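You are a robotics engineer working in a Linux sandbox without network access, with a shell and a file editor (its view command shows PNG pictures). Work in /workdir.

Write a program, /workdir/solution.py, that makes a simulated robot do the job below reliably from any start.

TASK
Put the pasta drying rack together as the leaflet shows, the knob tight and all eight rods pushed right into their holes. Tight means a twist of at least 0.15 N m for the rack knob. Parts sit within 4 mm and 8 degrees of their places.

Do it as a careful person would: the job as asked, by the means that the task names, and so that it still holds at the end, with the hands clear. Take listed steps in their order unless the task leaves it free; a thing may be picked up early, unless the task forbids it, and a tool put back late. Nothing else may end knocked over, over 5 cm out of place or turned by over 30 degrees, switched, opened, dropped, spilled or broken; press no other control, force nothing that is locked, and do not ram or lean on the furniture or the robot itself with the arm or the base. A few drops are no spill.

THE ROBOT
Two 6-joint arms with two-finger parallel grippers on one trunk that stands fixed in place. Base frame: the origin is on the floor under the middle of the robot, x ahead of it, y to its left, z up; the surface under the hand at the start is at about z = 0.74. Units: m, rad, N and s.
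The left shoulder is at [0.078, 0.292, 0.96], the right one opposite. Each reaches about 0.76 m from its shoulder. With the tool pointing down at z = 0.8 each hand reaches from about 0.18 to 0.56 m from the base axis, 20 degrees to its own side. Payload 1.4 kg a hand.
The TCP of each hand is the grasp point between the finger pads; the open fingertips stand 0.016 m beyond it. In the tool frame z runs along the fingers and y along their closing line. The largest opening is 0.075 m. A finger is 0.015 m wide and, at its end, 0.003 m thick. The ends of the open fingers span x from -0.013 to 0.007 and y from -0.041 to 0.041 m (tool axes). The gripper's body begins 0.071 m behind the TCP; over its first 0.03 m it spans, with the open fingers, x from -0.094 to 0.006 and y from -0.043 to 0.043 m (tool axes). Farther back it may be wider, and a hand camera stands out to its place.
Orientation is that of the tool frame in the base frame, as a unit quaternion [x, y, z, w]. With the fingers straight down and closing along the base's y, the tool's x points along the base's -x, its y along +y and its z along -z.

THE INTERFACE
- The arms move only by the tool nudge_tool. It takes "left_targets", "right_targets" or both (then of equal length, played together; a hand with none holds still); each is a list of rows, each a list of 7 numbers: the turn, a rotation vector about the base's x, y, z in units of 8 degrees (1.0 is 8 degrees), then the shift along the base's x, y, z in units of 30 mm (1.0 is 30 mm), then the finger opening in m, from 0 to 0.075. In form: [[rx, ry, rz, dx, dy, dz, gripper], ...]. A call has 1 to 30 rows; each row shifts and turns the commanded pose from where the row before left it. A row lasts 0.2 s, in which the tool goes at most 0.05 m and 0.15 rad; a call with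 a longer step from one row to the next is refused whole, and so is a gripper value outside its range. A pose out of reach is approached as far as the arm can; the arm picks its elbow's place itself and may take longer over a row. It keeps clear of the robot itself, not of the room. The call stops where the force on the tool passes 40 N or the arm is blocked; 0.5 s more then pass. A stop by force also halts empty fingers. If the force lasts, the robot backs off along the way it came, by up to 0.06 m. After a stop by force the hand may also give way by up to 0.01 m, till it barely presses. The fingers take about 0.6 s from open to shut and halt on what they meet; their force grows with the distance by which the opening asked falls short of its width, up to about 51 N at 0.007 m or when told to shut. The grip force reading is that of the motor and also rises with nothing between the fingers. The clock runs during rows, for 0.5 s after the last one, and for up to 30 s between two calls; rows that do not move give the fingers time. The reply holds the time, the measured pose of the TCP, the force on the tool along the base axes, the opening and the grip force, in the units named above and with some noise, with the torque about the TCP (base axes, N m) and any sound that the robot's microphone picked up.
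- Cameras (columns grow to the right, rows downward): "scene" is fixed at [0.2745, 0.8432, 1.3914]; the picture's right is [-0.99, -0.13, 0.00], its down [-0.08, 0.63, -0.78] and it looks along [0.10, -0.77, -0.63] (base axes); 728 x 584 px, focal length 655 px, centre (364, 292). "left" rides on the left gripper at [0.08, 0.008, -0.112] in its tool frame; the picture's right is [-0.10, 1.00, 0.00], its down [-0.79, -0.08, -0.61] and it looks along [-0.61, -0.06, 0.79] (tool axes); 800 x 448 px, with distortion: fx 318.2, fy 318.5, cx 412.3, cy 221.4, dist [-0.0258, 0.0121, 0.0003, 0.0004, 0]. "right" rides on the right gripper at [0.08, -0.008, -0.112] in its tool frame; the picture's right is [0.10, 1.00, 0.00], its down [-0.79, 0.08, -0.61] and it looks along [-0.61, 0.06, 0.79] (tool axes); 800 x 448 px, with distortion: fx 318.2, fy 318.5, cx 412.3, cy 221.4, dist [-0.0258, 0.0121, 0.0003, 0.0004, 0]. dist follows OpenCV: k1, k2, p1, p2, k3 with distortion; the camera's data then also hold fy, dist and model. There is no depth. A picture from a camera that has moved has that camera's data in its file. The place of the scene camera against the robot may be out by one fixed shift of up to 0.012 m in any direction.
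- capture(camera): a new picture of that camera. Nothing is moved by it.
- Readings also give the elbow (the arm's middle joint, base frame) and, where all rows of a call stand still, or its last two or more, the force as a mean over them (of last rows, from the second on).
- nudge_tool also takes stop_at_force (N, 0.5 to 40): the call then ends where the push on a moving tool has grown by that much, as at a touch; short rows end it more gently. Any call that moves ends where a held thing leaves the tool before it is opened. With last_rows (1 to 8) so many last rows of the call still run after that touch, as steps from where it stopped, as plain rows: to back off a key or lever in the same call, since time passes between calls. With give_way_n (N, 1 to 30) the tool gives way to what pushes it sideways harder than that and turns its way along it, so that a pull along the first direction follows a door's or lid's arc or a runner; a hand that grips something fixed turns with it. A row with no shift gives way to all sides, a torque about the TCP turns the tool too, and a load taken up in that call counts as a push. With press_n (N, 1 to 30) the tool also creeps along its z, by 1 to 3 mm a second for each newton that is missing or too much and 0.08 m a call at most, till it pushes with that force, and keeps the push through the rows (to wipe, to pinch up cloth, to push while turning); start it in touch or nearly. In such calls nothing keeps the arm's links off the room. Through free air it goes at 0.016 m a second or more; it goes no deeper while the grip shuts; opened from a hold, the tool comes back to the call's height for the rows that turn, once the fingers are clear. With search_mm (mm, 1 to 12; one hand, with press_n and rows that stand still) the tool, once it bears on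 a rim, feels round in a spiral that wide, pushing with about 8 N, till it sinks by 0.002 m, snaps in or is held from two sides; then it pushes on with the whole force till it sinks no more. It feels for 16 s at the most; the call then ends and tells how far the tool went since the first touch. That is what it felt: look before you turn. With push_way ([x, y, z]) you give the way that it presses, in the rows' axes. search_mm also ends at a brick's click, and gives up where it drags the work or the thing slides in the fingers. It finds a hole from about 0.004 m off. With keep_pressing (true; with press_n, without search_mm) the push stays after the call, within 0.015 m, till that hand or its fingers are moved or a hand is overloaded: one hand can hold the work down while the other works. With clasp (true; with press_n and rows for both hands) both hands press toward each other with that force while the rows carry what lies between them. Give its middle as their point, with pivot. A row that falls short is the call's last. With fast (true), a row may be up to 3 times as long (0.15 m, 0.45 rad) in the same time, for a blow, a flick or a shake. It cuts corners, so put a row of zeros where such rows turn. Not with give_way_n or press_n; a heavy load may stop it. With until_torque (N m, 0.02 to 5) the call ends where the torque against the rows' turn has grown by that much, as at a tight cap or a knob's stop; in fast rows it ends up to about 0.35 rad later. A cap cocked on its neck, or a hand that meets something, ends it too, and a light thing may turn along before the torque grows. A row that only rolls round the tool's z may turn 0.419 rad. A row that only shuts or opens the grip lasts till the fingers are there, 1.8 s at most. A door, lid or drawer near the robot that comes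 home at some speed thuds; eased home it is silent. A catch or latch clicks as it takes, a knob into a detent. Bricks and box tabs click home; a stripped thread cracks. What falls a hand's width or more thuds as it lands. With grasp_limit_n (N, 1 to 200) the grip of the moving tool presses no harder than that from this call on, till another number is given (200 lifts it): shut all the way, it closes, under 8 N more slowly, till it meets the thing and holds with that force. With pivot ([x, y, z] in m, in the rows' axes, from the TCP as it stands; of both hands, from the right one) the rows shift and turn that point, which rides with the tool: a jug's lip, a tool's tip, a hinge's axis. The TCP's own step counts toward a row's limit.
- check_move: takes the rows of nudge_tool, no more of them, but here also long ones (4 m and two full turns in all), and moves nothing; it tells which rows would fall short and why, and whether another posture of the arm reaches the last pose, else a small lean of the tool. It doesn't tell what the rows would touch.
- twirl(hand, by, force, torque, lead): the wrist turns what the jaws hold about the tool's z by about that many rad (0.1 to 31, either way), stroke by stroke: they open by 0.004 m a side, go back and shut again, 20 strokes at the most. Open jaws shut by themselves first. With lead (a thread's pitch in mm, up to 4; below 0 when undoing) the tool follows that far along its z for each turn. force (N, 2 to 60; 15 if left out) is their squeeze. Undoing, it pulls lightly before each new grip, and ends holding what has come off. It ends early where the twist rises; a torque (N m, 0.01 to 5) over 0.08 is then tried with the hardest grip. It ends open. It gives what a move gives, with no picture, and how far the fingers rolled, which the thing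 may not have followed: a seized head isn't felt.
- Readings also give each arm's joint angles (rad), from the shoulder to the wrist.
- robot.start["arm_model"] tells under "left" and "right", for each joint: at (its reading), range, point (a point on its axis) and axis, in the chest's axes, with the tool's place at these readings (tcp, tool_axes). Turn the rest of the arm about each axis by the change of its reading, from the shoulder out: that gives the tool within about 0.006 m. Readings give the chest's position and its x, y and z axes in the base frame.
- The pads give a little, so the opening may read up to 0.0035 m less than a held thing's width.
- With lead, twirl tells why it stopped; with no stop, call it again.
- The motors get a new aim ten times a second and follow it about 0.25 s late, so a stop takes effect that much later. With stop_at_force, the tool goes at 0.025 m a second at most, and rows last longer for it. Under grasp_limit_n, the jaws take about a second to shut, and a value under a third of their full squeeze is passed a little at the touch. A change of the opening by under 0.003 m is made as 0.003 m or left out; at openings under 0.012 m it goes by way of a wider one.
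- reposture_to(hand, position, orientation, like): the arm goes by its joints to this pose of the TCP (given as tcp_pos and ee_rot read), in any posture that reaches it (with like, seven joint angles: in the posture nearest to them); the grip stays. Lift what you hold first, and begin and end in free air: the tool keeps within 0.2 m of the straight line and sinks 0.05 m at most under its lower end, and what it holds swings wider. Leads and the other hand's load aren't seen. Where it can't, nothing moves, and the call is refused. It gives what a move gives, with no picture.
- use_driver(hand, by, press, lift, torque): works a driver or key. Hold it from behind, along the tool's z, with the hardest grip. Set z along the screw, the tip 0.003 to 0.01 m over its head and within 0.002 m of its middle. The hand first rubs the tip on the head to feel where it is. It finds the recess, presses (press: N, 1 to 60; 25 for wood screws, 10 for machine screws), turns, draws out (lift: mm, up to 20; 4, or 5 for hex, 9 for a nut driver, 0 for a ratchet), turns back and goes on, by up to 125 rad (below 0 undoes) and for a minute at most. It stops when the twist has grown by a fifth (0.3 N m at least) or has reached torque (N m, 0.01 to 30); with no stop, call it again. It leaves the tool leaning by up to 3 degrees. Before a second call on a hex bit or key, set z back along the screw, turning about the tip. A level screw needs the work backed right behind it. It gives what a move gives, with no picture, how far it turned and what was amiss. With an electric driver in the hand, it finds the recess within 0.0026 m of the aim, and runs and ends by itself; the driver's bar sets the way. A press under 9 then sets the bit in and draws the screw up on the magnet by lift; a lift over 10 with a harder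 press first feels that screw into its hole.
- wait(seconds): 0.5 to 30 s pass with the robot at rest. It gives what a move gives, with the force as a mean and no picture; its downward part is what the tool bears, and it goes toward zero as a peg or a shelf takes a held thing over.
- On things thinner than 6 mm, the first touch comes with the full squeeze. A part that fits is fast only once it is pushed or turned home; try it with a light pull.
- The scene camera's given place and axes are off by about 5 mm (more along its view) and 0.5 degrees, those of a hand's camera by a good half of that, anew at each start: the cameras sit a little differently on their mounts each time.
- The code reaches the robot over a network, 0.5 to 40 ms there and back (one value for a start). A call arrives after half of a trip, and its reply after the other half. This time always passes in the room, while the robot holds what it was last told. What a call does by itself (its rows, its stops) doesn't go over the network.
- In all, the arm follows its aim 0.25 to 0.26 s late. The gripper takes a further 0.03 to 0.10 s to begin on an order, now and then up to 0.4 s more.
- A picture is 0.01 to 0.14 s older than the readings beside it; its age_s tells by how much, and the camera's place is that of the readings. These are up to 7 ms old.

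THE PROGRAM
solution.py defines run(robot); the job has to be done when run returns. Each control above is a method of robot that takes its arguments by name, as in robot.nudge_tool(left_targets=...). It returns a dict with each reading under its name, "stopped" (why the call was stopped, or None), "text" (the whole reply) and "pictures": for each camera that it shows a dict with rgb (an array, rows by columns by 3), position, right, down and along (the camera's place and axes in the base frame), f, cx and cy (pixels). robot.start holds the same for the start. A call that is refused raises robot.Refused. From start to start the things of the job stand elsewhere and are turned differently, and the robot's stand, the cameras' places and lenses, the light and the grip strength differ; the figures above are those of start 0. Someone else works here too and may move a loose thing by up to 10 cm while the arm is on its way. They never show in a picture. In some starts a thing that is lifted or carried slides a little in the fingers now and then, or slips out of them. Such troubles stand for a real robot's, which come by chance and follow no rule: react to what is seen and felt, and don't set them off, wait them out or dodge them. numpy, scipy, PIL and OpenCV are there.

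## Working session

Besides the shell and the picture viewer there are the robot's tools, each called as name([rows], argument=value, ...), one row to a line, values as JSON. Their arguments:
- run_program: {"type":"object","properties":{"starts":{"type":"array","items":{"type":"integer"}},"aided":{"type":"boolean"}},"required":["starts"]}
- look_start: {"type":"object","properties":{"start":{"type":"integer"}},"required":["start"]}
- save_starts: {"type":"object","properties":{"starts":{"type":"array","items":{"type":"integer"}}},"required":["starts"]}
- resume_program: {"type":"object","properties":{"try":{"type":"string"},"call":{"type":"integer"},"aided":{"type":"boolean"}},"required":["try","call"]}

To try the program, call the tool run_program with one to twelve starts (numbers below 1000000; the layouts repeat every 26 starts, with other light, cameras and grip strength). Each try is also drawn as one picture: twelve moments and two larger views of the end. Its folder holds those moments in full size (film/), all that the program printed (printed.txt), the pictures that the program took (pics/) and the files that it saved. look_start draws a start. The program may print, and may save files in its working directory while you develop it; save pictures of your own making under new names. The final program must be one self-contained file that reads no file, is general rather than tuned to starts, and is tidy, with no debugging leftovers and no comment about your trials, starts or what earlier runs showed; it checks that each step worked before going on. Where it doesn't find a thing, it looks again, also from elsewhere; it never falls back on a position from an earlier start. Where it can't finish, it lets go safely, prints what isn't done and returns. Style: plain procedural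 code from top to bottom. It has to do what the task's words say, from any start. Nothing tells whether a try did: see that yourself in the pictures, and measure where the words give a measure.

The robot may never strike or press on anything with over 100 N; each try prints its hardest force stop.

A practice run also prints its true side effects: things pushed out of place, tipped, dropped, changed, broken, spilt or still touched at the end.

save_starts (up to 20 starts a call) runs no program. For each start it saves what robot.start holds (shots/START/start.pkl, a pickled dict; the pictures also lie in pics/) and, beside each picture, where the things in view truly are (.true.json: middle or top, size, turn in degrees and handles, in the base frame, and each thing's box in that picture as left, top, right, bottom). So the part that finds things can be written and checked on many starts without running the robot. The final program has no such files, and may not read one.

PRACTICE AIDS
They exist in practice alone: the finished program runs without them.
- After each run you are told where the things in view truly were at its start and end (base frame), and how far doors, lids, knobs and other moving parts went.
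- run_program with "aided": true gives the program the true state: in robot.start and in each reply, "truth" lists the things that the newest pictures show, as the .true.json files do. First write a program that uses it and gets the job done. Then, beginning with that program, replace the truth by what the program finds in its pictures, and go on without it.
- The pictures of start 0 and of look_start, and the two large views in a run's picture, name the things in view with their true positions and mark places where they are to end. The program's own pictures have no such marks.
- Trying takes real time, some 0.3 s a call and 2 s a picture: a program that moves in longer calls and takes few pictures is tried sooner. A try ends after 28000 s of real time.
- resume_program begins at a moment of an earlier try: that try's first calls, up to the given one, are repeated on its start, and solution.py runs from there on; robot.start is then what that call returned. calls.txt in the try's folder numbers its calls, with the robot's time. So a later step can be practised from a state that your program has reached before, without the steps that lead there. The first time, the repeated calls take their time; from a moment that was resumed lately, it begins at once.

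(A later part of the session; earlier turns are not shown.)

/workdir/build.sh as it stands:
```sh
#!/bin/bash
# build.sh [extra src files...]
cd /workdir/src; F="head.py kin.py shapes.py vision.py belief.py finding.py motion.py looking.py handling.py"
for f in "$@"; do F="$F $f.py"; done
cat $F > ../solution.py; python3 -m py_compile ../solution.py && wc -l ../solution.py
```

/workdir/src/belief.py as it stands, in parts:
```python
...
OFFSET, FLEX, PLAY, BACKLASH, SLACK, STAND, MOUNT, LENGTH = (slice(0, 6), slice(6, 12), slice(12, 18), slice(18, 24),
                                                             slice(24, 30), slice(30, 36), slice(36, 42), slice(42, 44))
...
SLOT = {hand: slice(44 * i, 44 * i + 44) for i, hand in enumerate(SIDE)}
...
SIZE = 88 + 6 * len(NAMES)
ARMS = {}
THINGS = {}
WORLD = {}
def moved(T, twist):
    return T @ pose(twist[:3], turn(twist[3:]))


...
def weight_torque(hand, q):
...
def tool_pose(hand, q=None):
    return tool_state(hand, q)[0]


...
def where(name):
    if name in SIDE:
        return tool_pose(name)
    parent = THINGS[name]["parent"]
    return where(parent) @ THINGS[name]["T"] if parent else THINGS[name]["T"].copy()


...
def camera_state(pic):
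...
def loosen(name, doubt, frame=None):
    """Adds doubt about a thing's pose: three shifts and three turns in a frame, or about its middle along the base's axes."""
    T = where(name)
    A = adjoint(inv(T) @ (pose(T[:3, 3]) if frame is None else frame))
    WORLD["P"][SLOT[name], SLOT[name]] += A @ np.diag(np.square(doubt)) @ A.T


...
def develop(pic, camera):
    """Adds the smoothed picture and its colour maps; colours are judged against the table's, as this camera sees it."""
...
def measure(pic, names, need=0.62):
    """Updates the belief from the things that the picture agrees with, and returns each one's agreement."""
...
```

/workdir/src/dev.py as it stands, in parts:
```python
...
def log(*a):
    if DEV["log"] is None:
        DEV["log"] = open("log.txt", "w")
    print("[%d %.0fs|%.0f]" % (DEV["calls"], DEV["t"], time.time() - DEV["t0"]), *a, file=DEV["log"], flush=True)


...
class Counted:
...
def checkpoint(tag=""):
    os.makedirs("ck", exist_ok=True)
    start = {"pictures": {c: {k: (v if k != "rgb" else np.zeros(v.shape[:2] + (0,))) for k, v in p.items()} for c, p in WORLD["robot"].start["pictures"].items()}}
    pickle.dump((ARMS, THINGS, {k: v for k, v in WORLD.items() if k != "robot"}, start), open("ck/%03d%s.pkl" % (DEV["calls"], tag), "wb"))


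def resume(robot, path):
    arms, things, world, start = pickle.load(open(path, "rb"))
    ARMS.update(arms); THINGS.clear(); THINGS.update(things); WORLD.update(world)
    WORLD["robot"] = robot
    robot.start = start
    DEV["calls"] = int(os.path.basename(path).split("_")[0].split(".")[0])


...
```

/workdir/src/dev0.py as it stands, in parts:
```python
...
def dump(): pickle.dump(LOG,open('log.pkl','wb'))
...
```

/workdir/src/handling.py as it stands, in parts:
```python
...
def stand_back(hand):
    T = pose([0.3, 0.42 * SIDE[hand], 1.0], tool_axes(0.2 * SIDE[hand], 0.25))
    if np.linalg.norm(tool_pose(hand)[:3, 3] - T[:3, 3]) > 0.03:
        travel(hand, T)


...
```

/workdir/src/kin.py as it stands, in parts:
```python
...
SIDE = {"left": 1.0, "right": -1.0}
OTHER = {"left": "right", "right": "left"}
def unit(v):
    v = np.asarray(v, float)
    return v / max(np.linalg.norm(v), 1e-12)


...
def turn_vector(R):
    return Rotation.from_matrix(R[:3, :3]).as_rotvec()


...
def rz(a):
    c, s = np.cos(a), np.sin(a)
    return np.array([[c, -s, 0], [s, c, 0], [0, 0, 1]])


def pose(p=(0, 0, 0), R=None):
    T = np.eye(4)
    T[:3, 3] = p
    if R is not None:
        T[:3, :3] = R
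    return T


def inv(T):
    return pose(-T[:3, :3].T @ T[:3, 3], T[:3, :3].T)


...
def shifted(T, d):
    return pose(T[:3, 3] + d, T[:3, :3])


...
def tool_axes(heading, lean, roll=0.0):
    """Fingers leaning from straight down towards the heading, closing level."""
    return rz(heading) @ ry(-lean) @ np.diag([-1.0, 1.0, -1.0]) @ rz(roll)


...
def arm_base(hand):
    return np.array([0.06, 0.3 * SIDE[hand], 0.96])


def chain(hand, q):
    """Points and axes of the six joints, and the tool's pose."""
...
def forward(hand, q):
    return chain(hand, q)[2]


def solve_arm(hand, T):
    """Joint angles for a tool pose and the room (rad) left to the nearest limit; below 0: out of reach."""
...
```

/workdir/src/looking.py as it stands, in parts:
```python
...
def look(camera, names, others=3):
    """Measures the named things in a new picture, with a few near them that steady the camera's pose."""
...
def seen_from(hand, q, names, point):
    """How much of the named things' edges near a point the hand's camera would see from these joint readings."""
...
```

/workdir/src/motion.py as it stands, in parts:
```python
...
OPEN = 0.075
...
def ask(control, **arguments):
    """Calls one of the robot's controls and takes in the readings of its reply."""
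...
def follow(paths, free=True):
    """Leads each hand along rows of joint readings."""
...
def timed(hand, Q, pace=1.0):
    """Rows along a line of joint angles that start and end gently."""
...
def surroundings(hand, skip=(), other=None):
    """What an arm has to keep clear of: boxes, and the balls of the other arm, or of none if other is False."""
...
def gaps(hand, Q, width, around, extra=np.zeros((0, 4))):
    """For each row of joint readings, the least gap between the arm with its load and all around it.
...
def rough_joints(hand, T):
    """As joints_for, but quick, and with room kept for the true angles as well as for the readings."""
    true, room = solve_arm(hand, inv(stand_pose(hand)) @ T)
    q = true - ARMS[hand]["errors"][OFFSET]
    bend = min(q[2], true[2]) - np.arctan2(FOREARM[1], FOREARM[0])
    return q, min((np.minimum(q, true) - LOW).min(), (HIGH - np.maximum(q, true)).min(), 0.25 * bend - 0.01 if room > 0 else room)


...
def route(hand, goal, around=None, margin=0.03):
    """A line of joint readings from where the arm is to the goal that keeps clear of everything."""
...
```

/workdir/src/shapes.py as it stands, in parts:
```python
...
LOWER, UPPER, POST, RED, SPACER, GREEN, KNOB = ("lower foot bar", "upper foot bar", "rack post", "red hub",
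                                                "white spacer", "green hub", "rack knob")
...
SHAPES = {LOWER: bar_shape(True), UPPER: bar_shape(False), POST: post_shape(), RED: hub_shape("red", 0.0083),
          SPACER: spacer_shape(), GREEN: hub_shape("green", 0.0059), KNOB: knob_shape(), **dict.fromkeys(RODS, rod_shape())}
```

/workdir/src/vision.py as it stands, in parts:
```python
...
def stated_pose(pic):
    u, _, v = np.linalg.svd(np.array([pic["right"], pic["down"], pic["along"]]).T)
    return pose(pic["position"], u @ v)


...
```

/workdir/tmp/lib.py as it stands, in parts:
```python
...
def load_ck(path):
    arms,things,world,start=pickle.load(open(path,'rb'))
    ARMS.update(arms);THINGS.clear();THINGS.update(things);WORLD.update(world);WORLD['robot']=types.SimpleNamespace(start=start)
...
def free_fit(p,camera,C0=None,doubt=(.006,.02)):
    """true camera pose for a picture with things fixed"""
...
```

```bash
cd /workdir; cat > src/x6.py <<'E'
def run(robot):
    robot=Counted(robot)
    resume(robot,'/workdir/runs/011_start0/ck/119_m.pkl')
    look('right',[POST,UPPER,LOWER]); 
    out=[]; rng=np.random.default_rng(3)
    def go(h,q):
        before=ARMS[h]['q'][2]
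        try: follow({h:timed(h,route(h,q),0.6 if min(before,q[2])<1 else 1)},False)
        except Setback as e: log(e)
        ask('wait',seconds=3.0 if min(before,q[2])<1.0 else 0.5)
    for h in ('left','right'):
        stand_back(OTHER[h]); around=surroundings(h); C=[]
        while len(C)<44:
            point=where(rng.choice([POST,LOWER,LOWER,RED,KNOB,SPACER]))[:3,3]+rng.normal(0,.03,3)
            towards=np.arctan2(*(point-arm_base(h))[1::-1])
            R=tool_axes(towards+rng.uniform(-1.4,1.4),rng.uniform(-.3,1.5),rng.uniform(-1,1)*rng.choice([.2,1.5]))
            T=pose(point-R@(ARMS[h]['mount'][:3,3]+rng.uniform(.16,.33)*unit([-.6,0,.8])),R)
            q,room=rough_joints(h,T)
            if room<.04 or q[2]<.55 or (len(C)<12)!=(q[2]<1.05) or gaps(h,[q],OPEN,around)[0]<.04: continue
            if sum(s>3 for s in seen_from(h,q,[POST,LOWER,UPPER,RED,KNOB,SPACER],point))<3: continue
            C.append(q)
        while C:
            q=C.pop(int(np.argmin([np.abs(c-ARMS[h]['q']).max() for c in C])))
            go(h,q); r=robot.capture(camera=h); out.append((h,ARMS[h]['q'].copy(),ARMS[h]['way'].copy(),ARMS[h]['aim'].copy(),ARMS[OTHER[h]]['q'].copy(),r['pictures'][h]))
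            log(h,ARMS[h]['q'])
        pickle.dump(out,open('cal.pkl','wb')); checkpoint()
E
./build.sh dev xlib x6
```

```text
1789 ../solution.py
```

resume_program(try="010_start0", call=118)

```text
start 0: the program ran to its end; ended at 504 s after 268 calls; force stops 0; side effects: none; picture: runs/018_start0/film.png
truly, at the start (base frame, m): lower foot bar middle [0.451, 0.032, 0.754], turned -89.0 degrees; upper foot bar middle [0.254, -0.001, 0.754], turned 103.0 degrees; rack post middle [0.493, 0.236, 0.753], turned -76.0 degrees; red hub middle [0.571, 0.059, 0.752], turned -180.0 degrees; white spacer middle [0.557, -0.266, 0.757], turned 160.0 degrees; green hub middle [0.369, 0.117, 0.752], turned 152.0 degrees; drying rod middle [0.384, 0.4, 0.759], turned -77.0 degrees; drying rod middle [0.425, 0.41, 0.759], turned -77.0 degrees; drying rod middle [0.466, 0.42, 0.759], turned -77.0 degrees; drying rod middle [0.507, 0.429, 0.759], turned -77.0 degrees; drying rod middle [0.336, -0.217, 0.759], turned -86.0 degrees; drying rod middle [0.378, -0.214, 0.759], turned -86.0 degrees; drying rod middle [0.421, -0.211, 0.759], turned -86.0 degrees; drying rod middle [0.463, -0.209, 0.759], turned -86.0 degrees; rack knob middle [0.573, -0.055, 0.756], turned -94.0 degrees; rod rest middle [0.4, -0.213, 0.75], turned -86.0 degrees
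truly, at the end (base frame, m): lower foot bar middle [0.416, 0.02, 0.754], turned -135.0 degrees; upper foot bar middle [0.416, 0.02, 0.754], turned 135.0 degrees; rack post middle [0.415, 0.02, 0.876], turned -135.0 degrees; red hub middle [0.571, 0.059, 0.752], turned -180.0 degrees; white spacer middle [0.557, -0.266, 0.757], turned 160.0 degrees; green hub middle [0.3, -0.389, 0.752], turned 163.0 degrees; drying rod middle [0.384, 0.4, 0.759], turned -77.0 degrees; drying rod middle [0.425, 0.41, 0.759], turned -77.0 degrees; drying rod middle [0.466, 0.42, 0.759], turned -77.0 degrees; drying rod middle [0.507, 0.429, 0.759], turned -77.0 degrees; drying rod middle [0.336, -0.217, 0.759], turned -86.0 degrees; drying rod middle [0.378, -0.214, 0.759], turned -86.0 degrees; drying rod middle [0.421, -0.211, 0.759], turned -86.0 degrees; drying rod middle [0.463, -0.209, 0.759], turned -86.0 degrees; rack knob middle [0.573, -0.055, 0.756], turned -94.0 degrees; rod rest middle [0.4, -0.213, 0.75], turned -86.0 degrees
```

```bash
cd /workdir; grep -c . runs/018_start0/log.txt; grep -i "stop\|TEXT\|clear" runs/018_start0/log.txt | head -8 | cut -c1-250; cat > tmp/c1.py <<'E'
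exec(open('/workdir/tmp/lib.py').read())
import glob
np.set_printoptions(precision=1)
out=pickle.load(open('/workdir/runs/018_start0/cal.pkl','rb'))
load_ck(sorted(glob.glob('/workdir/runs/018_start0/ck/*.pkl'))[-1])
# bundle: each picture has its own free camera, things are refined
names=[n for n in THINGS if n in SHAPES]
P0=WORLD['P'].copy()
Cs=[None]*len(out)
for sweep in range(2):
    res=[]
    if sweep==0:
        P=np.zeros((SIZE,SIZE)); WORLD['P']=P
        for n in names: loosen(n,[.002,.002,.0002,.001,.001,.01] if n not in(UPPER,POST) else [.0005,.0005,.0003,.01,.01,.01])
    for k,(h,q,way,aim,qo,p) in enumerate(out):
        ARMS[h]['q'],ARMS[h]['way'],ARMS[OTHER[h]]['q']=q,way,qo
        B=camera_state({'camera':h})[0]
        C,sc=free_fit(p,h,Cs[k],(.005,.015)); Cs[k]=C
        if sweep==0 and sum(s>.8 for s in sc.values())>=3:
            e0=ARMS[h]['errors'].copy(); M=inv(ARMS[h]['mount'])@inv(tool_pose(h))@C
            e=e0.copy(); e[MOUNT]=np.concatenate([M[:3,3],turn_vector(M)]); ARMS[h]['errors']=e
            i=np.arange(SIZE)[SLOT[h]][MOUNT]; WORLD['P'][i,i]=np.array([.005]*3+[.02]*3)**2
            measure(develop(p,h),names,.8); WORLD['P'][i,:]=0; WORLD['P'][:,i]=0; ARMS[h]['errors']=e0
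        res.append((h,q,way,aim,C,sc,stated_pose(p)))
        if sweep: print(h[0],(q*10).round(0),(C[:3,3]-B[:3,3])*1e3,turn_vector(C[:3,:3]@B[:3,:3].T)*1e3,sum(s>.8 for s in sc.values()),len(sc))
for n in names: print(n,where(n)[:3,3]*1e3)
pickle.dump((res,{h:ARMS[h]['mount'] for h in SIDE},{n:where(n) for n in names}),open('/workdir/tmp/cal_fit.pkl','wb'))
E
OMP_NUM_THREADS=1 python3 tmp/c1.py
```

```text
179
l [ 9.  1. 25. -2. 21. -9.] [ 0.5 -0.1 -0.8] [0.7 2.4 0.4] 6 6
l [ 5. -1. 23.  5. 15. -4.] [-0.1 -0.7  0.1] [1.  2.  0.6] 6 6
l [ 4.  0. 21.  5. 13. -5.] [-0.1 -0.5 -0. ] [0.9 0.4 0.4] 7 7
l [ 3. -1. 21.  7. 12. -6.] [-0.3 -0.9  0.4] [0.6 0.7 1.2] 6 6
l [ 5.  2. 21.  6. 14. -5.] [-0.3 -0.6  0.2] [0.5 0.5 2.8] 5 5
l [ 5.  2. 17.  9. 14. -6.] [-0.2 -0.7  0.1] [1.2 1.8 0.9] 6 6
l [ 5.  3. 15. 13. 15. -6.] [-0.5 -1.3 -0.1] [-0.3  0.1  0.3] 5 5
l [ 5.  5. 14. 13. 15. -6.] [-1.4 -0.9 -0. ] [1.8 2.2 0.5] 4 4
l [  3.   8.  12.  10.  14. -10.] [-1.3  0.   0.2] [1.8 0.4 0.8] 6 6
l [  2.  10.   9.   9.  12. -14.] [-2.6  1.  -0.7] [0.2 0.8 0.1] 6 6
l [  2.  11.   8.  12.  10. -17.] [-4.2  1.6  0.3] [0.8 2.6 3.5] 3 3
l [  0.  12.   8.  12.   9. -14.] [-4.   0.9  0.8] [1.6 3.3 1.2] 5 6
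l [  2.   9.  12.  14.   7. -16.] [-1.5  0.7  0.9] [ 0.5 -2.1  4.5] 7 7
l [  2.   9.  14.  14.   4. -16.] [-0.6  0.2  1. ] [ 0.4 -2.6  2.9] 6 7
l [  1.   4.  19.  10.   6. -18.] [-1.6 -0.1  0.1] [-1.   2.7  3.7] 4 6
l [  0.   4.  20.   7.   7. -14.] [-0.5  0.2  0.8] [0.5 0.1 2.5] 6 7
l [  3.   4.  17.   7.  10. -14.] [-1.   0.3  0.1] [1.2 0.4 1.2] 7 7
l [  2.   6.  17.   9.  10. -14.] [-1.4  0.4  0.3] [ 0.2 -0.1  1.7] 6 6
l [  2.   4.  18.   9.  10. -14.] [-1.1  0.1  0.4] [0.3 2.  2.2] 5 6
l [  3.   7.  15.  10.  12. -15.] [-1.9  0.6  0.7] [1.6 3.9 2.6] 4 5
l [  5.   5.  11.  14.  15. -16.] [-1.4 -0.1 -1. ] [-1.8  1.9  0.6] 6 6
l [  4.   6.  11.  14.  14. -18.] [-1.7  0.9 -1. ] [-1.3  4.3  1.4] 6 6
l [  4.   5.  17.   8.  12. -11.] [-0.6 -0.4  0.6] [2.3 1.4 0.9] 4 5
l [  2.   4.  20.   4.   8. -11.] [-0.5 -0.   0.2] [ 0.5 -0.1  2.4] 7 7
l [  2.   3.  22.   4.   9. -11.] [-0.  -0.1  0.5] [ 0.3 -0.9  0.3] 4 5
l [ 3.  2. 22.  3.  9. -8.] [-0.6 -0.1  0.3] [1.3 0.4 3.4] 6 6
l [ 7. -1. 23.  6. 13. -0.] [-0.1 -1.2  0.8] [0.7 3.6 2.4] 7 7
l [ 6. -0. 20.  7. 16.  1.] [-0.1 -0.9  0.5] [0.2 2.9 1.5] 7 7
l [ 7.  1. 18.  9. 17.  2.] [ 0.3 -0.9  0.5] [1.2 4.4 1. ] 6 6
l [ 9.  1. 18. 10. 18.  4.] [ 0.6 -1.   0.7] [1.2 5.8 1.1] 6 6
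l [ 8.  4. 13. 14. 17.  8.] [-0.1 -0.1  0.3] [5.9 4.6 0.9] 6 6
l [10.  7. 13. 12. 20. 14.] [0.6 0.4 0.2] [4.3 6.  1.3] 5 5
l [10.  5. 15. 11. 17. 15.] [1.  0.3 0.1] [4.4 3.8 0.1] 5 5
l [10.  5. 16.  8. 22. 19.] [1.8 0.5 0.1] [1.6 7.9 2.8] 5 5
l [11.  7. 12. 11. 22. 17.] [ 1.2  0.3 -0.3] [3.  5.9 1.9] 6 6
l [10.  7. 10. 13. 20. 17.] [ 0.7  0.4 -0.2] [1.8 4.3 1.4] 6 6
l [10.  8.  8. 14. 21. 19.] [ 0.3  1.  -0.2] [1.5 5.6 1. ] 5 5
l [10.  9.  9. 15. 19. 20.] [ 1.   1.3 -0.3] [4.4 6.7 3.2] 6 6
l [10. 10.  9. 14. 22. 17.] [0.6 0.9 0.2] [2.  7.1 4. ] 6 6
l [10.  8. 10. 11. 23. 12.] [ 0.9  0.3 -0.5] [4.3 5.9 2.7] 6 6
l [ 4.  9. 10. 11. 15. -1.] [-1.6  0.1  0. ] [ 1.9 -0.1  1. ] 6 6
l [ 3. 10.  9. 14. 16. -6.] [-2.4  0.4  0.2] [-1.6  2.1  1.7] 5 5
l [  2.  11.   8.   9.  12. -10.] [-2.8  0.7 -0.2] [ 0.8  0.2 -0.8] 5 5
l [ 3. 11.  8.  9. 11. -9.] [-3.1  1.7 -0. ] [0.9 0.3 3.3] 7 7
r [ 0.  3. 17. 12.  9. -9.] [0.8 0.1 0.2] [-0.5 -0.3 -0.3] 6 6
r [  4.   3.  18.   8.  12. -10.] [0.7 0.5 0.4] [-2.6  3.5 -0.5] 5 5
r [  3.   5.  16.   6.  17. -11.] [0.2 1.6 0.9] [1.7 1.8 0.6] 5 5
r [-1.  2. 21.  4. 12. -5.] [-0.3  0.7  0.2] [ 0.6  4.  -1.5] 6 6
r [ 5. -1. 25. -1. 12. -1.] [0.6 0.2 1.1] [-2.3  2.5  0.4] 5 5
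r [ 5.  4. 20.  3. 15. -1.] [0.3 0.2 0.8] [0.6 2.9 0.8] 5 6
r [ 9.  1. 23. -0. 17.  0.] [ 0.4 -0.4  0.1] [2.5 4.6 2.6] 5 5
r [ 9.  1. 24. -1. 19. -2.] [0.2 0.8 0.3] [0.5 3.5 1.8] 5 5
r [10.  1. 21.  3. 20. -1.] [0.1 0.8 0.3] [0.4 1.9 1.8] 5 5
r [ 8.  2. 22.  1. 17.  3.] [0.  0.5 0.9] [-1.2  0.4  0.7] 5 5
r [ 5.  1. 24. -1. 11.  6.] [-0.3  0.4  0.1] [-2.6  2.4 -1.2] 5 5
r [ 8.  1. 25. -5. 18.  1.] [0.5 0.5 0.4] [0.3 2.  1.5] 5 5
r [ 5.  3. 27. -9. 11.  6.] [0.1 1.  0.3] [-2.3  2.8 -1.9] 5 5
r [  4.   3.  28. -11.   9.  -1.] [-0.4  0.1 -0.2] [ 0.9  3.9 -0.9] 5 5
r [ 3.  2. 26. -7.  8. -3.] [-0.5 -0.5 -0.3] [ 0.   5.4 -4.1] 5 5
r [ 4.  4. 22. -3.  8. -7.] [-0.3  0.2  0.2] [-1.8  3.2 -4.2] 4 4
r [ 2.  6. 16.  7. 17.  3.] [-0.1  0.7  0.2] [1.6 0.7 1.4] 5 5
r [ 8.  3. 15. 12. 17.  3.] [-0.1  0.5  0.4] [-2.2  1.   0.3] 6 6
r [ 9.  3. 16. 10. 17.  4.] [0.6 1.  1.1] [-1.7  1.7  1.7] 6 6
r [ 9.  1. 18.  8. 17.  3.] [0.3 0.2 1.6] [-0.4  4.   0.4] 6 6
r [ 7.  0. 20.  9. 16.  3.] [0.6 0.4 0.8] [-2.6  1.4 -0.4] 5 5
r [10.  4. 15. 10. 19. 11.] [-0.3  0.3  1. ] [-0.6  1.3  1.7] 4 5
r [11.  6. 15.  9. 17. 12.] [-0.5 -0.   1.2] [-2.1  0.3  1.1] 3 4
r [11.  2. 18. 10. 21. 13.] [-1.   0.4  0.9] [-0.7  3.2  1.1] 6 6
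r [12.  2. 17.  6. 23. 16.] [-1.4  0.6  0.8] [0.4 1.3 2.7] 6 6
r [13.  4. 14. 11. 22. 14.] [-1.2  0.3  1.1] [-0.7  1.1  1.4] 6 6
r [10.  5. 11. 15. 18. 12.] [-0.6  0.6  1.4] [-0.8  0.4  0.3] 6 7
r [ 9.  6. 11. 14. 16. 12.] [-0.3  0.8  0.8] [-2.6 -0.9  0.5] 5 6
r [12.  8.  9. 14. 21. 17.] [-1.3  0.3  1.3] [0.2 1.5 1.4] 6 6
r [11.  9.  8. 14. 23. 17.] [-1.4  0.8  1.5] [3.1 1.8 2.1] 7 7
r [ 4. 11.  8. 10.  9.  4.] [-0.1 -1.7  0.4] [-1.2 -2.8 -5.6] 4 5
r [ 4. 11.  7. 11. 15.  3.] [-0.8 -0.1  0.4] [ 1.7  0.2 -0. ] 6 6
r [ 5.  8.  9. 14. 16.  2.] [ 0.2  1.5 -0.1] [-0.9 -1.1 -1.1] 5 5
r [ 4. 11.  7. 12. 15. -4.] [-1.   0.7  1.4] [-1.9 -1.2 -1. ] 5 5
r [ 3.  9.  9. 13. 13. -7.] [-0.5  0.8  0.9] [-4.   0.4 -1.3] 5 5
r [ 3. 11.  6. 11. 10. -9.] [-1.4 -0.4  1. ] [-1.9 -1.  -2.5] 5 5
r [ 5.  9. 11.  9. 14. -4.] [0.  0.8 0.7] [-3.7  0.6  2. ] 5 5
r [ 4.  9.  8. 14. 16. -8.] [0.3 1.  0.6] [1.3 1.3 0.8] 4 4
r [  3.  11.   6.  13.  14. -15.] [-0.2  1.1  0.3] [-0.1  3.1  0.9] 4 4
r [  3.   9.  10.  14.   9. -18.] [-0.   0.7  0.4] [-2.9 -0.1  0.3] 4 4
r [ -1.  11.   9.  13.   8. -17.] [ 0.8 -0.5  1. ] [-1.4  0.3  0.4] 5 5
r [ 1.  9. 16.  9.  2. -4.] [ 0.3  0.6 -1.3] [-2.5 -0.1  1.1] 4 4
r [ 0.  3. 19. 11.  3. -4.] [ 0.9 -0.  -0.2] [-1.8  3.   0.4] 5 5
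r [10. -0. 22.  6. 21. -5.] [0.3 0.8 0.1] [2.1 2.5 1.3] 4 5
rack knob [581.  -50.9 756.1]
green hub [ 308.  -385.2  751.8]
red hub [579.4  63.3 751.6]
white spacer [ 565.4 -261.9  756.8]
rack post [423.6  24.3 875.7]
drying rod 1 [ 471.3 -204.1  759.2]
drying rod 2 [ 429.4 -206.9  759.3]
drying rod 3 [ 386.7 -209.7  759.3]
drying rod 4 [ 344.7 -212.4  759.3]
drying rod 5 [515.6 434.6 759.2]
drying rod 6 [474.7 424.8 759.2]
drying rod 7 [432.9 414.9 759.2]
drying rod 8 [391.9 405.3 759.2]
lower foot bar [423.6  24.6 754.1]
upper foot bar [423.7  24.4 754.1]
```

```bash
cd /workdir; cat > tmp/c2.py <<'E'
exec(open('/workdir/tmp/lib.py').read())
from scipy.optimize import least_squares
np.set_printoptions(precision=2)
res,mounts,things=pickle.load(open('/workdir/tmp/cal_fit.pkl','rb'))
G0=pose([-.0082,-.0043,0])
sz=dict(off=6,flex=6,play=6,dir=6,cam=6,base=6,c=3,w=3,lam=1,alpha=1,length=2,gain=6,gauge=3,ct=3)
prs=dict(off=[.05]*6,flex=[.004]*3+[.01]*3,play=[.003]*6,dir=[.002]*6,gain=[.02]*6,cam=[.002]*3+[.006]*3,base=[.01]*3+[.02]*3,c=[.02]*3,ct=[.02]*3,w=[.02]*3,lam=[.01],alpha=[1.],length=[.001]*2,gauge=[.001,.001,.003])
def run(h,use,show=False):
    R=[r for r in res if r[0]==h]; Q=np.array([r[1] for r in R]); G=np.array([weight_torque(h,q) for q in Q]); Cs=[G0@r[4] for r in R]
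    Js=[]
    for q in Q:
        p,a,T=chain(h,q); Js.append(np.vstack([np.cross(a,T[:3,3]-p).T,a.T]))
    def model(x):
        p={};i=0
        for n in sz:
            p[n]=x[i:i+sz[n]] if n in use else np.zeros(sz[n]); i+=sz[n]*(n in use)
        out=[]
        for r,q,g,J,C in zip(R,Q,G,Js,Cs):
            dq=p['off']+p['flex']*g+p['play']*np.tanh(g/0.06)+p['dir']*r[2]+p['gain']*(q-Q.mean(0))
            tw=np.concatenate([p['c']+forward(h,q)[:3,:3]@p['ct']-p['alpha']*(J[:3]@dq),p['w']])
            if 'mid' in use:
                pp,a,T=chain(h,q+dq); J=np.vstack([np.cross(a,T[:3,3]-pp).T,a.T])
            lam=p['lam'][0]+.01*('lam' in use)
            dq=dq+J.T@np.linalg.solve(J@J.T+(lam**2+1e-9)*np.eye(6),tw)
            pts,_,T=chain(h,q+dq); T=shifted(T,unit(pts[2]-pts[1])*p['length'][0]+unit(pts[3]-pts[2])*p['length'][1])
            P=pose([*p['gauge'][:2],0],rz(p['gauge'][2]))@moved(np.eye(4),p['base'])@T@moved(mounts[h],p['cam'])
            out.append(np.concatenate([(P[:3,3]-C[:3,3])*1000,turn_vector(P[:3,:3]@C[:3,:3].T)*250]))
        return np.array(out),p
    pr=np.concatenate([prs[n] for n in sz if n in use])
    r=least_squares(lambda x:np.concatenate([model(x)[0].ravel()/.3,x/pr]),0*pr,x_scale=pr)
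    E,p=model(r.x)
    print(h,' '.join(use),'| cost %.0f rms mm/mrad'%(2*r.cost),E.std(0)*[1,1,1,4,4,4])
    if show: print('    ',*[f'{n} {(p[n]*1000).round(1)}' for n in use if n in sz])
    return E,Q
if __name__=='__main__':
  for h in SIDE:
    b='off flex play dir cam '
    for use in ('base length','gauge c','gauge c lam','gauge c lam mid','gauge c lam w','gauge c lam alpha','gauge c lam ct','gauge c lam gain','base c lam'):
        run(h,(b+use).split(),True)
E
OMP_NUM_THREADS=1 python3 tmp/c2.py
```

```text
left off flex play dir cam base length | cost 252 rms mm/mrad [0.34 0.33 0.24 1.19 1.01 0.81]
     off [  2.5   3.7  -5.  -79.5 -21.1  14.8] flex [-0.   0.8  0.9  9.2  5.   0. ] play [ 0.   0.  -0.   0.1  1.8 -0. ] dir [-2.6 -0.2 -0.1  0.2 -0.6 -0.5] cam [-2.3  0.4  2.7 -4.7  5.2  7.1] base [ -5.6   3.2   2.3   1.4 -11.2   7. ] length [-2.  -1.1]
left off flex play dir cam gauge c | cost 976 rms mm/mrad [0.48 0.43 0.98 1.85 1.11 1.56]
     off [  3.    0.2 -13.9 -80.5 -13.4  12.2] flex [ 0.   0.3  3.4  4.9 -1.2 -0. ] play [ 0.   0.  -0.1  1.   1.1  0. ] dir [-2.7  0.3  0.6  0.2 -0.9 -0.7] cam [-2.1  0.3  3.1 -6.8  5.8  7.4] gauge [-4.1 -6.6  7.7] c [-13.7   8.6   3.5]
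left off flex play dir cam gauge c lam | cost 976 rms mm/mrad [0.48 0.43 0.98 1.85 1.11 1.56]
     off [  2.8   0.3 -14.1 -80.4 -13.4  12.2] flex [-0.   0.3  3.4  4.9 -1.3  0. ] play [ 0.   0.  -0.1  1.   1.1 -0. ] dir [-2.7  0.3  0.6  0.2 -0.9 -0.7] cam [-2.1  0.3  3.1 -6.9  5.8  7.4] gauge [-4.  -6.6  7.5] c [-13.9   8.6   3.5] lam [-5.9]
left off flex play dir cam gauge c lam mid | cost 966 rms mm/mrad [0.47 0.43 0.96 1.72 1.15 1.55]
     off [  3.    0.7 -14.1 -80.1 -13.6  12.2] flex [ 0.   0.3  3.2  4.7  1.2 -0. ] play [ 0.   0.  -0.1  1.   1.3  0. ] dir [-2.6  0.3  0.6  0.2 -0.8 -0.7] cam [-2.2  0.4  2.9 -6.6  5.9  7.5] gauge [-4.4 -8.   7.8] c [-13.3  10.    3.4] lam [-6.7]
left off flex play dir cam gauge c lam w | cost 631 rms mm/mrad [0.39 0.39 0.79 1.29 1.16 1.06]
     off [ -0.1   0.6  -5.1 -74.7 -22.   15.2] flex [-0.   0.4  1.2  5.7  2.6  0. ] play [ 0.   0.  -0.   0.7  1.5 -0. ] dir [-2.7  0.   0.4  0.1 -0.8 -0.4] cam [-1.8  0.5  2.9 -5.3  4.6  5.9] gauge [-2.7 -1.6  6.4] c [-14.3   3.5   3.5] lam [3.6] w [  5.  -12.3  -2.8]
left off flex play dir cam gauge c lam alpha | cost 973 rms mm/mrad [0.48 0.43 0.97 1.85 1.12 1.56]
     off [  1.9  -1.  -13.4 -80.2 -13.4  12.5] flex [ 0.   0.4  3.4  4.9 -1.5 -0. ] play [ 0.  -0.  -0.   0.9  1.1  0. ] dir [-2.6  0.3  0.5  0.2 -0.9 -0.7] cam [-2.1  0.3  3.2 -6.8  5.7  7.6] gauge [-3.9 -7.   6.6] c [-14.5   9.2   3.5] lam [-7.1] alpha [-27.9]
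left off flex play dir cam gauge c lam ct | cost 564 rms mm/mrad [0.42 0.47 0.34 1.69 1.08 1.73]
     off [  8.3   0.8 -11.3 -75.4 -12.8  -1.7] flex [0.  0.4 1.3 7.6 0.3 0. ] play [-0.   0.  -0.   0.7  1.7 -0. ] dir [-2.6 -0.2  0.  -0.  -0.6 -0.8] cam [10.4  7.3  0.9 -6.9 15.7 -2.3] gauge [-4.5  0.6 12.4] c [-11.9   1.1   2.2] lam [15.4] ct [  5.4 -14.2   6.6]
left off flex play dir cam gauge c lam gain | cost 840 rms mm/mrad [0.46 0.44 0.86 1.79 1.23 1.59]
     off [  4.  -32.5   6.  -77.5 -13.3  12.7] flex [ 0.   3.8 -0.7  5.4 -3.6 -0. ] play [-0.  -0.1  0.   0.3  1.1  0. ] dir [-2.6  0.3  0.7  0.7 -0.9 -0.7] cam [-2.2  0.5  2.5 -5.9  6.1  7.6] gauge [-3.9 -4.3  8.2] c [-12.9   5.8   1.6] lam [-3.4] gain [  0.3 -22.6  -6.3  -7.2  -0.1   0. ]
left off flex play dir cam base c lam | cost 190 rms mm/mrad [0.25 0.26 0.23 1.08 1.01 0.78]
     off [-12.7   5.    0.1 -80.6 -20.6  14.9] flex [ 0.   0.7  0.5  7.4  5.4 -0. ] play [ 0.   0.   0.   0.5  1.7 -0. ] dir [-2.7 -0.3 -0.1  0.  -0.6 -0.5] cam [-2.2  0.4  3.2 -4.4  5.1  6.9] base [  8.7  -0.2   4.7   0.3 -14.   -8.5] c [-17.    3.9  -3.1] lam [0.6]
right off flex play dir cam base length | cost 366 rms mm/mrad [0.35 0.48 0.35 1.28 0.9  1.07]
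     off [-19.2   2.3  -5.7  33.5 -33.8 -71.7] flex [ 0.   0.9  0.4  6.7 10.  -0. ] play [-0.   0.  -0.   1.6  2.1 -0. ] dir [-2.6 -0.6 -0.1 -0.2 -0.6 -0.5] cam [-1.1 -0.6 -6.9 -0.7  2.   2. ] base [12.3 -2.7 -2.2 -2.5 -8.3 10.9] length [-0.7 -0.5]
right off flex play dir cam gauge c | cost 994 rms mm/mrad [0.55 0.63 0.75 1.95 1.44 2.23]
     off [ -9.3   7.4 -11.9  30.9 -27.8 -73.5] flex [-0.  -0.1  2.2  3.4  4.1  0. ] play [ 0.   0.  -0.   1.8  1.5 -0. ] dir [-2.5  0.4 -0.1 -0.3 -0.9 -0.8] cam [-1.1 -0.8 -6.8 -1.3  1.3  1.5] gauge [ 1.3 -3.5  1.7] c [4.8 3.6 0.1]
right off flex play dir cam gauge c lam | cost 992 rms mm/mrad [0.55 0.63 0.75 1.93 1.44 2.21]
     off [-11.4   7.2 -11.4  30.7 -27.9 -73.5] flex [-0.  -0.1  2.2  3.4  4.2 -0. ] play [ 0.   0.  -0.   1.8  1.5  0. ] dir [-2.5  0.4 -0.1 -0.3 -0.9 -0.8] cam [-1.2 -0.8 -6.8 -1.3  1.3  1.5] gauge [ 2.  -3.2  3.7] c [3.5 3.3 0.1] lam [5.4]
right off flex play dir cam gauge c lam mid | cost 979 rms mm/mrad [0.56 0.61 0.77 1.91 1.44 2.2 ]
     off [ -8.3   7.5 -11.5  30.6 -27.7 -73.3] flex [-0.  -0.1  2.2  3.3  4.   0. ] play [-0.   0.  -0.   1.7  1.6 -0. ] dir [-2.5  0.4 -0.1 -0.3 -0.9 -0.8] cam [-1.1 -0.8 -6.9 -1.1  1.4  1.5] gauge [ 0.8 -2.4  0.9] c [5.6 2.4 0.1] lam [-6.1]
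right off flex play dir cam gauge c lam w | cost 639 rms mm/mrad [0.46 0.52 0.69 1.43 1.15 1.14]
     off [-10.1   5.   -7.   33.2 -33.5 -70.8] flex [-0.   0.2  1.2  4.2  7.   0. ] play [ 0.   0.  -0.   1.7  1.8  0. ] dir [-2.5 -0.1 -0.2 -0.2 -0.9 -0.6] cam [-1.5 -0.8 -6.9 -1.   2.4  2.8] gauge [ 0.6 -1.   0.9] c [6.5 1.4 0.2] lam [-6.3] w [-4.9 -7.5  1.4]
right off flex play dir cam gauge c lam alpha | cost 946 rms mm/mrad [0.57 0.59 0.71 1.98 1.41 2.2 ]
     off [-11.2  10.3 -11.3  29.3 -27.8 -73.9] flex [ 0.  -0.2  1.9  2.9  5.  -0. ] play [-0.   0.  -0.   1.8  1.2  0. ] dir [-2.3  0.1 -0.2 -0.3 -0.8 -0.9] cam [-0.9 -0.7 -6.8 -1.   1.2  1.7] gauge [ 2.1 -2.1  3.4] c [3.6 2.4 1.1] lam [-3.9] alpha [-121.6]
right off flex play dir cam gauge c lam ct | cost 933 rms mm/mrad [0.59 0.63 0.66 1.97 1.39 2.12]
     off [-10.2   7.  -10.6  29.5 -28.  -75.1] flex [ 0.  -0.   2.2  3.6  5.3 -0. ] play [ 0.   0.  -0.   1.6  1.4 -0. ] dir [-2.5  0.2 -0.1 -0.4 -0.9 -0.9] cam [-2.6 -1.9  0.5 -0.9  0.6  2.8] gauge [ 1.8 -4.3  2.4] c [4.6 4.6 0.3] lam [8.8] ct [ 4.   1.  -6.9]
right off flex play dir cam gauge c lam gain | cost 868 rms mm/mrad [0.51 0.6  0.69 1.88 1.34 2.03]
     off [-10.8 -15.7   0.7  32.2 -28.3 -73.6] flex [ 0.   2.2  0.4  3.9 11.7 -0. ] play [-0.  -0.1  0.   1.4  1.3  0. ] dir [-2.7  0.4  0.4 -0.  -0.9 -0.8] cam [-1.2 -0.5 -7.2 -1.2  1.1  1.4] gauge [ 1.7 -2.8  3.1] c [ 4.9  3.6 -1.2] lam [4.3] gain [  2.7 -15.2  -5.   -4.    3.9   0.4]
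right off flex play dir cam base c lam | cost 341 rms mm/mrad [0.33 0.47 0.34 1.26 0.88 1.03]
     off [-13.4   2.7  -4.3  33.2 -34.  -71.7] flex [ 0.   0.8  0.5  6.4 10.2  0. ] play [ 0.   0.  -0.   1.6  2.1 -0. ] dir [-2.6 -0.7 -0.2 -0.1 -0.7 -0.4] cam [-1.2 -0.8 -6.6 -0.4  1.9  2.1] base [ 6.6 -3.   3.1 -2.4 -9.7  5. ] c [ 8.5  0.7 -5.5] lam [-3.8]
```

```bash
cd /workdir; cat > tmp/c3.py <<'E'
exec(open('/workdir/tmp/c2.py').read().split("if __name__")[0].replace("return E,Q","return E,Q,p"))
for h in SIDE:
    E,Q,p=run(h,'off flex play dir cam base c'.split(),True)
    def tj(q,way):
        pp,a,T=chain(h,q); J=np.vstack([np.cross(a,T[:3,3]-pp).T,a.T])
        return q+p['off']+p['flex']*weight_torque(h,q)+np.linalg.solve(J,np.concatenate([p['c'],[0,0,0]]))
    R=[r for r in res if r[0]==h]
    for mode in('read','true','cart'):
        L=[];X=[];prev=None
        for r in R:
            q,way,aim=r[1:4]; t=tj(q,way)
            if mode=='read': lag=aim-q
            elif mode=='true': lag=tj(aim,way)-t
            else:
                A,B,F=forward(h,q),forward(h,aim),forward(h,t)
                lag=solve_arm(h,pose(F[:3,3]+B[:3,3]-A[:3,3],B[:3,:3]@A[:3,:3].T@F[:3,:3]))[0]-t
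            if prev is not None:
                L.append(lag); X.append([np.ones(6),np.sign(t-prev) if mode!='read' else np.sign(q-prevq),weight_torque(h,t)])
            prev,prevq=t,q
        L=np.array(L)*1e3;X=np.array(X)
        out=[]
        for j in range(6):
            co=np.linalg.lstsq(X[:,:,j],L[:,j],rcond=1e-6)[0]; out.append('%s %.1f'%(co.round(1),(L[:,j]-X[:,:,j]@co).std()))
        print(' ',mode,*out,sep=' | ')
        if mode=='cart' and h=='left': print(np.column_stack([L.round(0),X[:,1],X[:,2,1:4].round(1),Q[1:,2]]))
E
OMP_NUM_THREADS=1 python3 tmp/c3.py
```

```text
left off flex play dir cam base c | cost 191 rms mm/mrad [0.25 0.26 0.23 1.08 1.02 0.78]
     off [-11.1   4.6   0.4 -80.6 -20.7  14.8] flex [-0.   0.7  0.5  7.2  5.5  0. ] play [ 0.   0.   0.   0.5  1.7 -0. ] dir [-2.7 -0.3 -0.1 -0.  -0.6 -0.5] cam [-2.2  0.4  3.2 -4.4  5.2  6.9] base [  7.3   0.6   4.7   0.5 -13.8  -6.9] c [-15.3   3.   -3.2]
  | read | [2.7 3.3 0. ] 1.5 | [-0.5 11.6 -0.5] 3.7 | [39.   3.5 -8.3] 6.7 | [-3.4  3.6  7. ] 5.7 | [ 0.3  6.6 -1.7] 2.4 | [ 2.1  4.1 -0. ] 2.8
  | true | [2.8 3.4 0. ] 1.5 | [-1.4 11.8 -0.3] 3.1 | [37.4  3.1 -8.1] 5.3 | [-3.   3.9  7.2] 4.9 | [ 0.2  6.5 -1.6] 2.5 | [ 2.2  4.1 -0. ] 2.8
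  | cart | [2.7 3.3 0. ] 1.5 | [-1.2 11.8 -0.4] 3.3 | [39.4  3.1 -8.5] 5.8 | [-3.3  4.2  7.7] 5.3 | [ 0.4  6.6 -1.6] 2.5 | [ 2.2  4.2 -0. ] 2.8
[[ -3.    -8.    -3.     2.    -7.     7.    -1.    -1.    -1.     1.    -1.     1.     3.7    4.9    0.8    2.27]
 [  1.     8.    -9.    -6.    -8.    -2.    -1.     1.    -1.    -1.    -1.    -1.     4.7    4.8    0.7    2.14]
 [ -0.   -13.    -5.     5.    -9.     1.    -1.    -1.    -1.     1.    -1.    -1.     4.1    4.9    0.6    2.14]
 [  8.     7.    -3.    -4.     8.     8.     1.     1.    -1.    -1.     1.     1.     5.6    4.2    0.4    2.09]
 [  8.    -8.    -6.     2.    -2.    -1.     1.    -1.    -1.     1.    -1.    -1.     6.1    5.     0.6    1.67]
 [  3.    10.    -9.     6.    10.     3.    -1.     1.    -1.     1.     1.    -1.     6.6    4.6    0.2    1.47]
 [  0.    13.    -7.     0.     3.    -1.    -1.     1.    -1.     1.     1.    -1.     7.3    4.5    0.1    1.4 ]
 [  1.     7.     3.   -13.    -3.     1.    -1.     1.    -1.    -1.    -1.    -1.     9.5    4.6    0.3    1.2 ]
 [ -2.    11.    -6.    -2.    -6.    -6.    -1.     1.    -1.    -1.    -1.    -1.    10.7    4.8    0.5    0.92]
 [ -0.     2.    15.    -8.    -7.    -2.    -1.     1.    -1.     1.    -1.    -1.    10.6    4.3    0.1    0.84]
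 [ -1.    -2.    20.   -15.    -4.     8.    -1.     1.    -1.     1.    -1.     1.    10.6    4.2   -0.     0.83]
 [  4.   -19.    11.     2.    -9.    -2.     1.    -1.     1.     1.    -1.    -1.     9.2    3.6   -0.4    1.23]
 [ -1.   -16.    12.   -18.   -11.    11.    -1.    -1.     1.    -1.    -1.     1.     8.7    3.2   -0.5    1.43]
 [ -3.   -13.     5.     2.     5.    -3.    -1.    -1.     1.    -1.     1.    -1.     6.5    3.7   -0.1    1.89]
 [ -1.   -18.    12.    -7.     9.     7.    -1.    -1.     1.    -1.     1.     1.     6.     3.7    0.1    2.02]
 [  5.     5.    -3.    -5.     9.     2.     1.     1.    -1.    -1.     1.     1.     7.2    4.5    0.4    1.74]
 [ -2.     5.     5.    -4.     3.    -1.    -1.     1.    -1.     1.     1.    -1.     7.8    4.     0.1    1.68]
 [ -1.   -18.     9.     4.     4.     8.    -1.    -1.     1.     1.     1.     1.     6.9    4.1    0.1    1.79]
 [  6.     9.    -5.     3.     7.    -6.     1.     1.    -1.     1.     1.    -1.     8.6    3.9   -0.     1.46]
 [  9.   -20.     4.    -1.     8.     3.     1.    -1.    -1.     1.     1.    -1.     8.     4.6    0.2    1.12]
 [ -1.     4.     8.    -1.    -8.    -2.    -1.     1.     1.     1.    -1.    -1.     8.3    4.5    0.1    1.15]
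 [  1.   -18.    13.    -5.    -6.     9.    -1.    -1.     1.    -1.    -1.     1.     7.6    4.2    0.3    1.71]
 [  0.   -16.     7.    -2.    -4.     6.    -1.    -1.     1.    -1.    -1.     1.     6.4    4.1    0.6    2.04]
 [  1.   -15.    14.    -1.    11.     0.    -1.    -1.     1.     1.     1.    -1.     5.8    3.6    0.4    2.2 ]
 [  6.   -14.     2.     1.     5.    11.     1.    -1.     1.    -1.     1.     1.     5.3    4.2    0.6    2.2 ]
 [  5.   -16.     6.     9.     6.    10.     1.    -1.     1.     1.     1.     1.     3.7    4.8    0.7    2.26]
 [  1.     2.    -6.     6.     8.     6.    -1.     1.    -1.     1.     1.     1.     4.6    5.     0.7    2.01]
 [  5.     8.   -14.    13.     5.     7.     1.     1.    -1.     1.     1.     1.     5.6    5.     0.6    1.76]
 [  5.     9.     1.    13.     4.     8.     1.     1.     1.     1.     1.     1.     5.4    4.7    0.4    1.83]
 [  0.     6.    -3.     1.    -3.     8.    -1.     1.    -1.     1.    -1.     1.     7.2    4.5    0.     1.35]
 [  7.     9.    -4.    -7.     9.     4.     1.     1.    -1.    -1.     1.     1.     8.8    4.4    0.1    1.25]
 [ -1.   -16.     7.    -3.    -5.     3.    -1.    -1.     1.    -1.    -1.     1.     7.5    4.4    0.1    1.54]
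 [  6.     8.     6.    -9.     9.     1.     1.     1.     1.    -1.     1.     1.     8.     4.7    0.5    1.58]
 [  6.    10.   -12.     7.     7.    -4.     1.     1.    -1.     1.     1.    -1.     9.2    4.8    0.4    1.18]
 [ -3.     9.   -10.    13.    -8.     1.    -1.     1.    -1.     1.    -1.     1.     9.3    4.6    0.2    1.01]
 [ -1.     9.    -6.     1.    11.     6.    -1.     1.    -1.     1.     1.     1.     9.7    4.6    0.2    0.83]
 [  5.    10.    -0.     3.   -10.     6.     1.     1.     1.     1.    -1.     1.    10.     4.3   -0.1    0.86]
 [  0.     7.     8.    -8.     8.    -0.    -1.     1.     1.    -1.     1.    -1.    10.2    4.1   -0.2    0.94]
 [  6.   -20.     8.   -11.     9.    -5.     1.    -1.     1.    -1.     1.    -1.     9.7    4.7    0.3    1.05]
 [ -3.    10.    -7.     4.   -11.    -7.    -1.     1.     1.    -1.    -1.    -1.    10.     4.7    0.4    1.02]
 [ -2.     8.    -4.     6.     3.    -3.    -1.     1.    -1.     1.     1.    -1.    10.     4.2   -0.1    0.91]
 [ -3.     8.    -0.    -4.    -6.    -5.    -1.     1.    -1.    -1.    -1.    -1.    10.9    4.8    0.5    0.84]
 [  6.    11.    -1.     2.    -5.     3.     1.     1.    -1.     1.    -1.     1.    10.9    4.8    0.5    0.83]]
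right off flex play dir cam base c | cost 341 rms mm/mrad [0.32 0.47 0.34 1.25 0.88 1.04]
     off [-13.2   2.9  -4.4  33.1 -34.  -71.7] flex [-0.   0.8  0.5  6.4 10.3  0. ] play [ 0.   0.  -0.   1.6  2.1  0. ] dir [-2.6 -0.7 -0.2 -0.1 -0.7 -0.4] cam [-1.2 -0.8 -6.6 -0.4  1.9  2.1] base [ 6.4 -3.3  3.3 -2.4 -9.8  4.8] c [ 8.7  1.1 -5.6]
  | read | [1.3 4.2 0. ] 2.1 | [-49.6   8.8   4.9] 15.1 | [ 38.1  10.4 -15.5] 13.9 | [33.   5.1  9.4] 9.2 | [ 1.6  5.8 -2.4] 3.6 | [3.2 5.  0. ] 4.2
  | true | [1.3 4.1 0. ] 2.1 | [-54.4   9.4   5.7] 15.0 | [ 39.7  14.2 -16.2] 15.7 | [35.2  4.1  5.6] 10.8 | [ 1.6  5.7 -2.6] 3.6 | [3.2 5.  0. ] 4.1
  | cart | [1.3 4.1 0. ] 2.1 | [-59.8  10.    6.5] 16.9 | [ 44.3  16.6 -17.7] 23.3 | [36.7  2.6  4. ] 14.5 | [ 1.5  5.7 -2.7] 3.5 | [3.3 5.  0. ] 4.4
```

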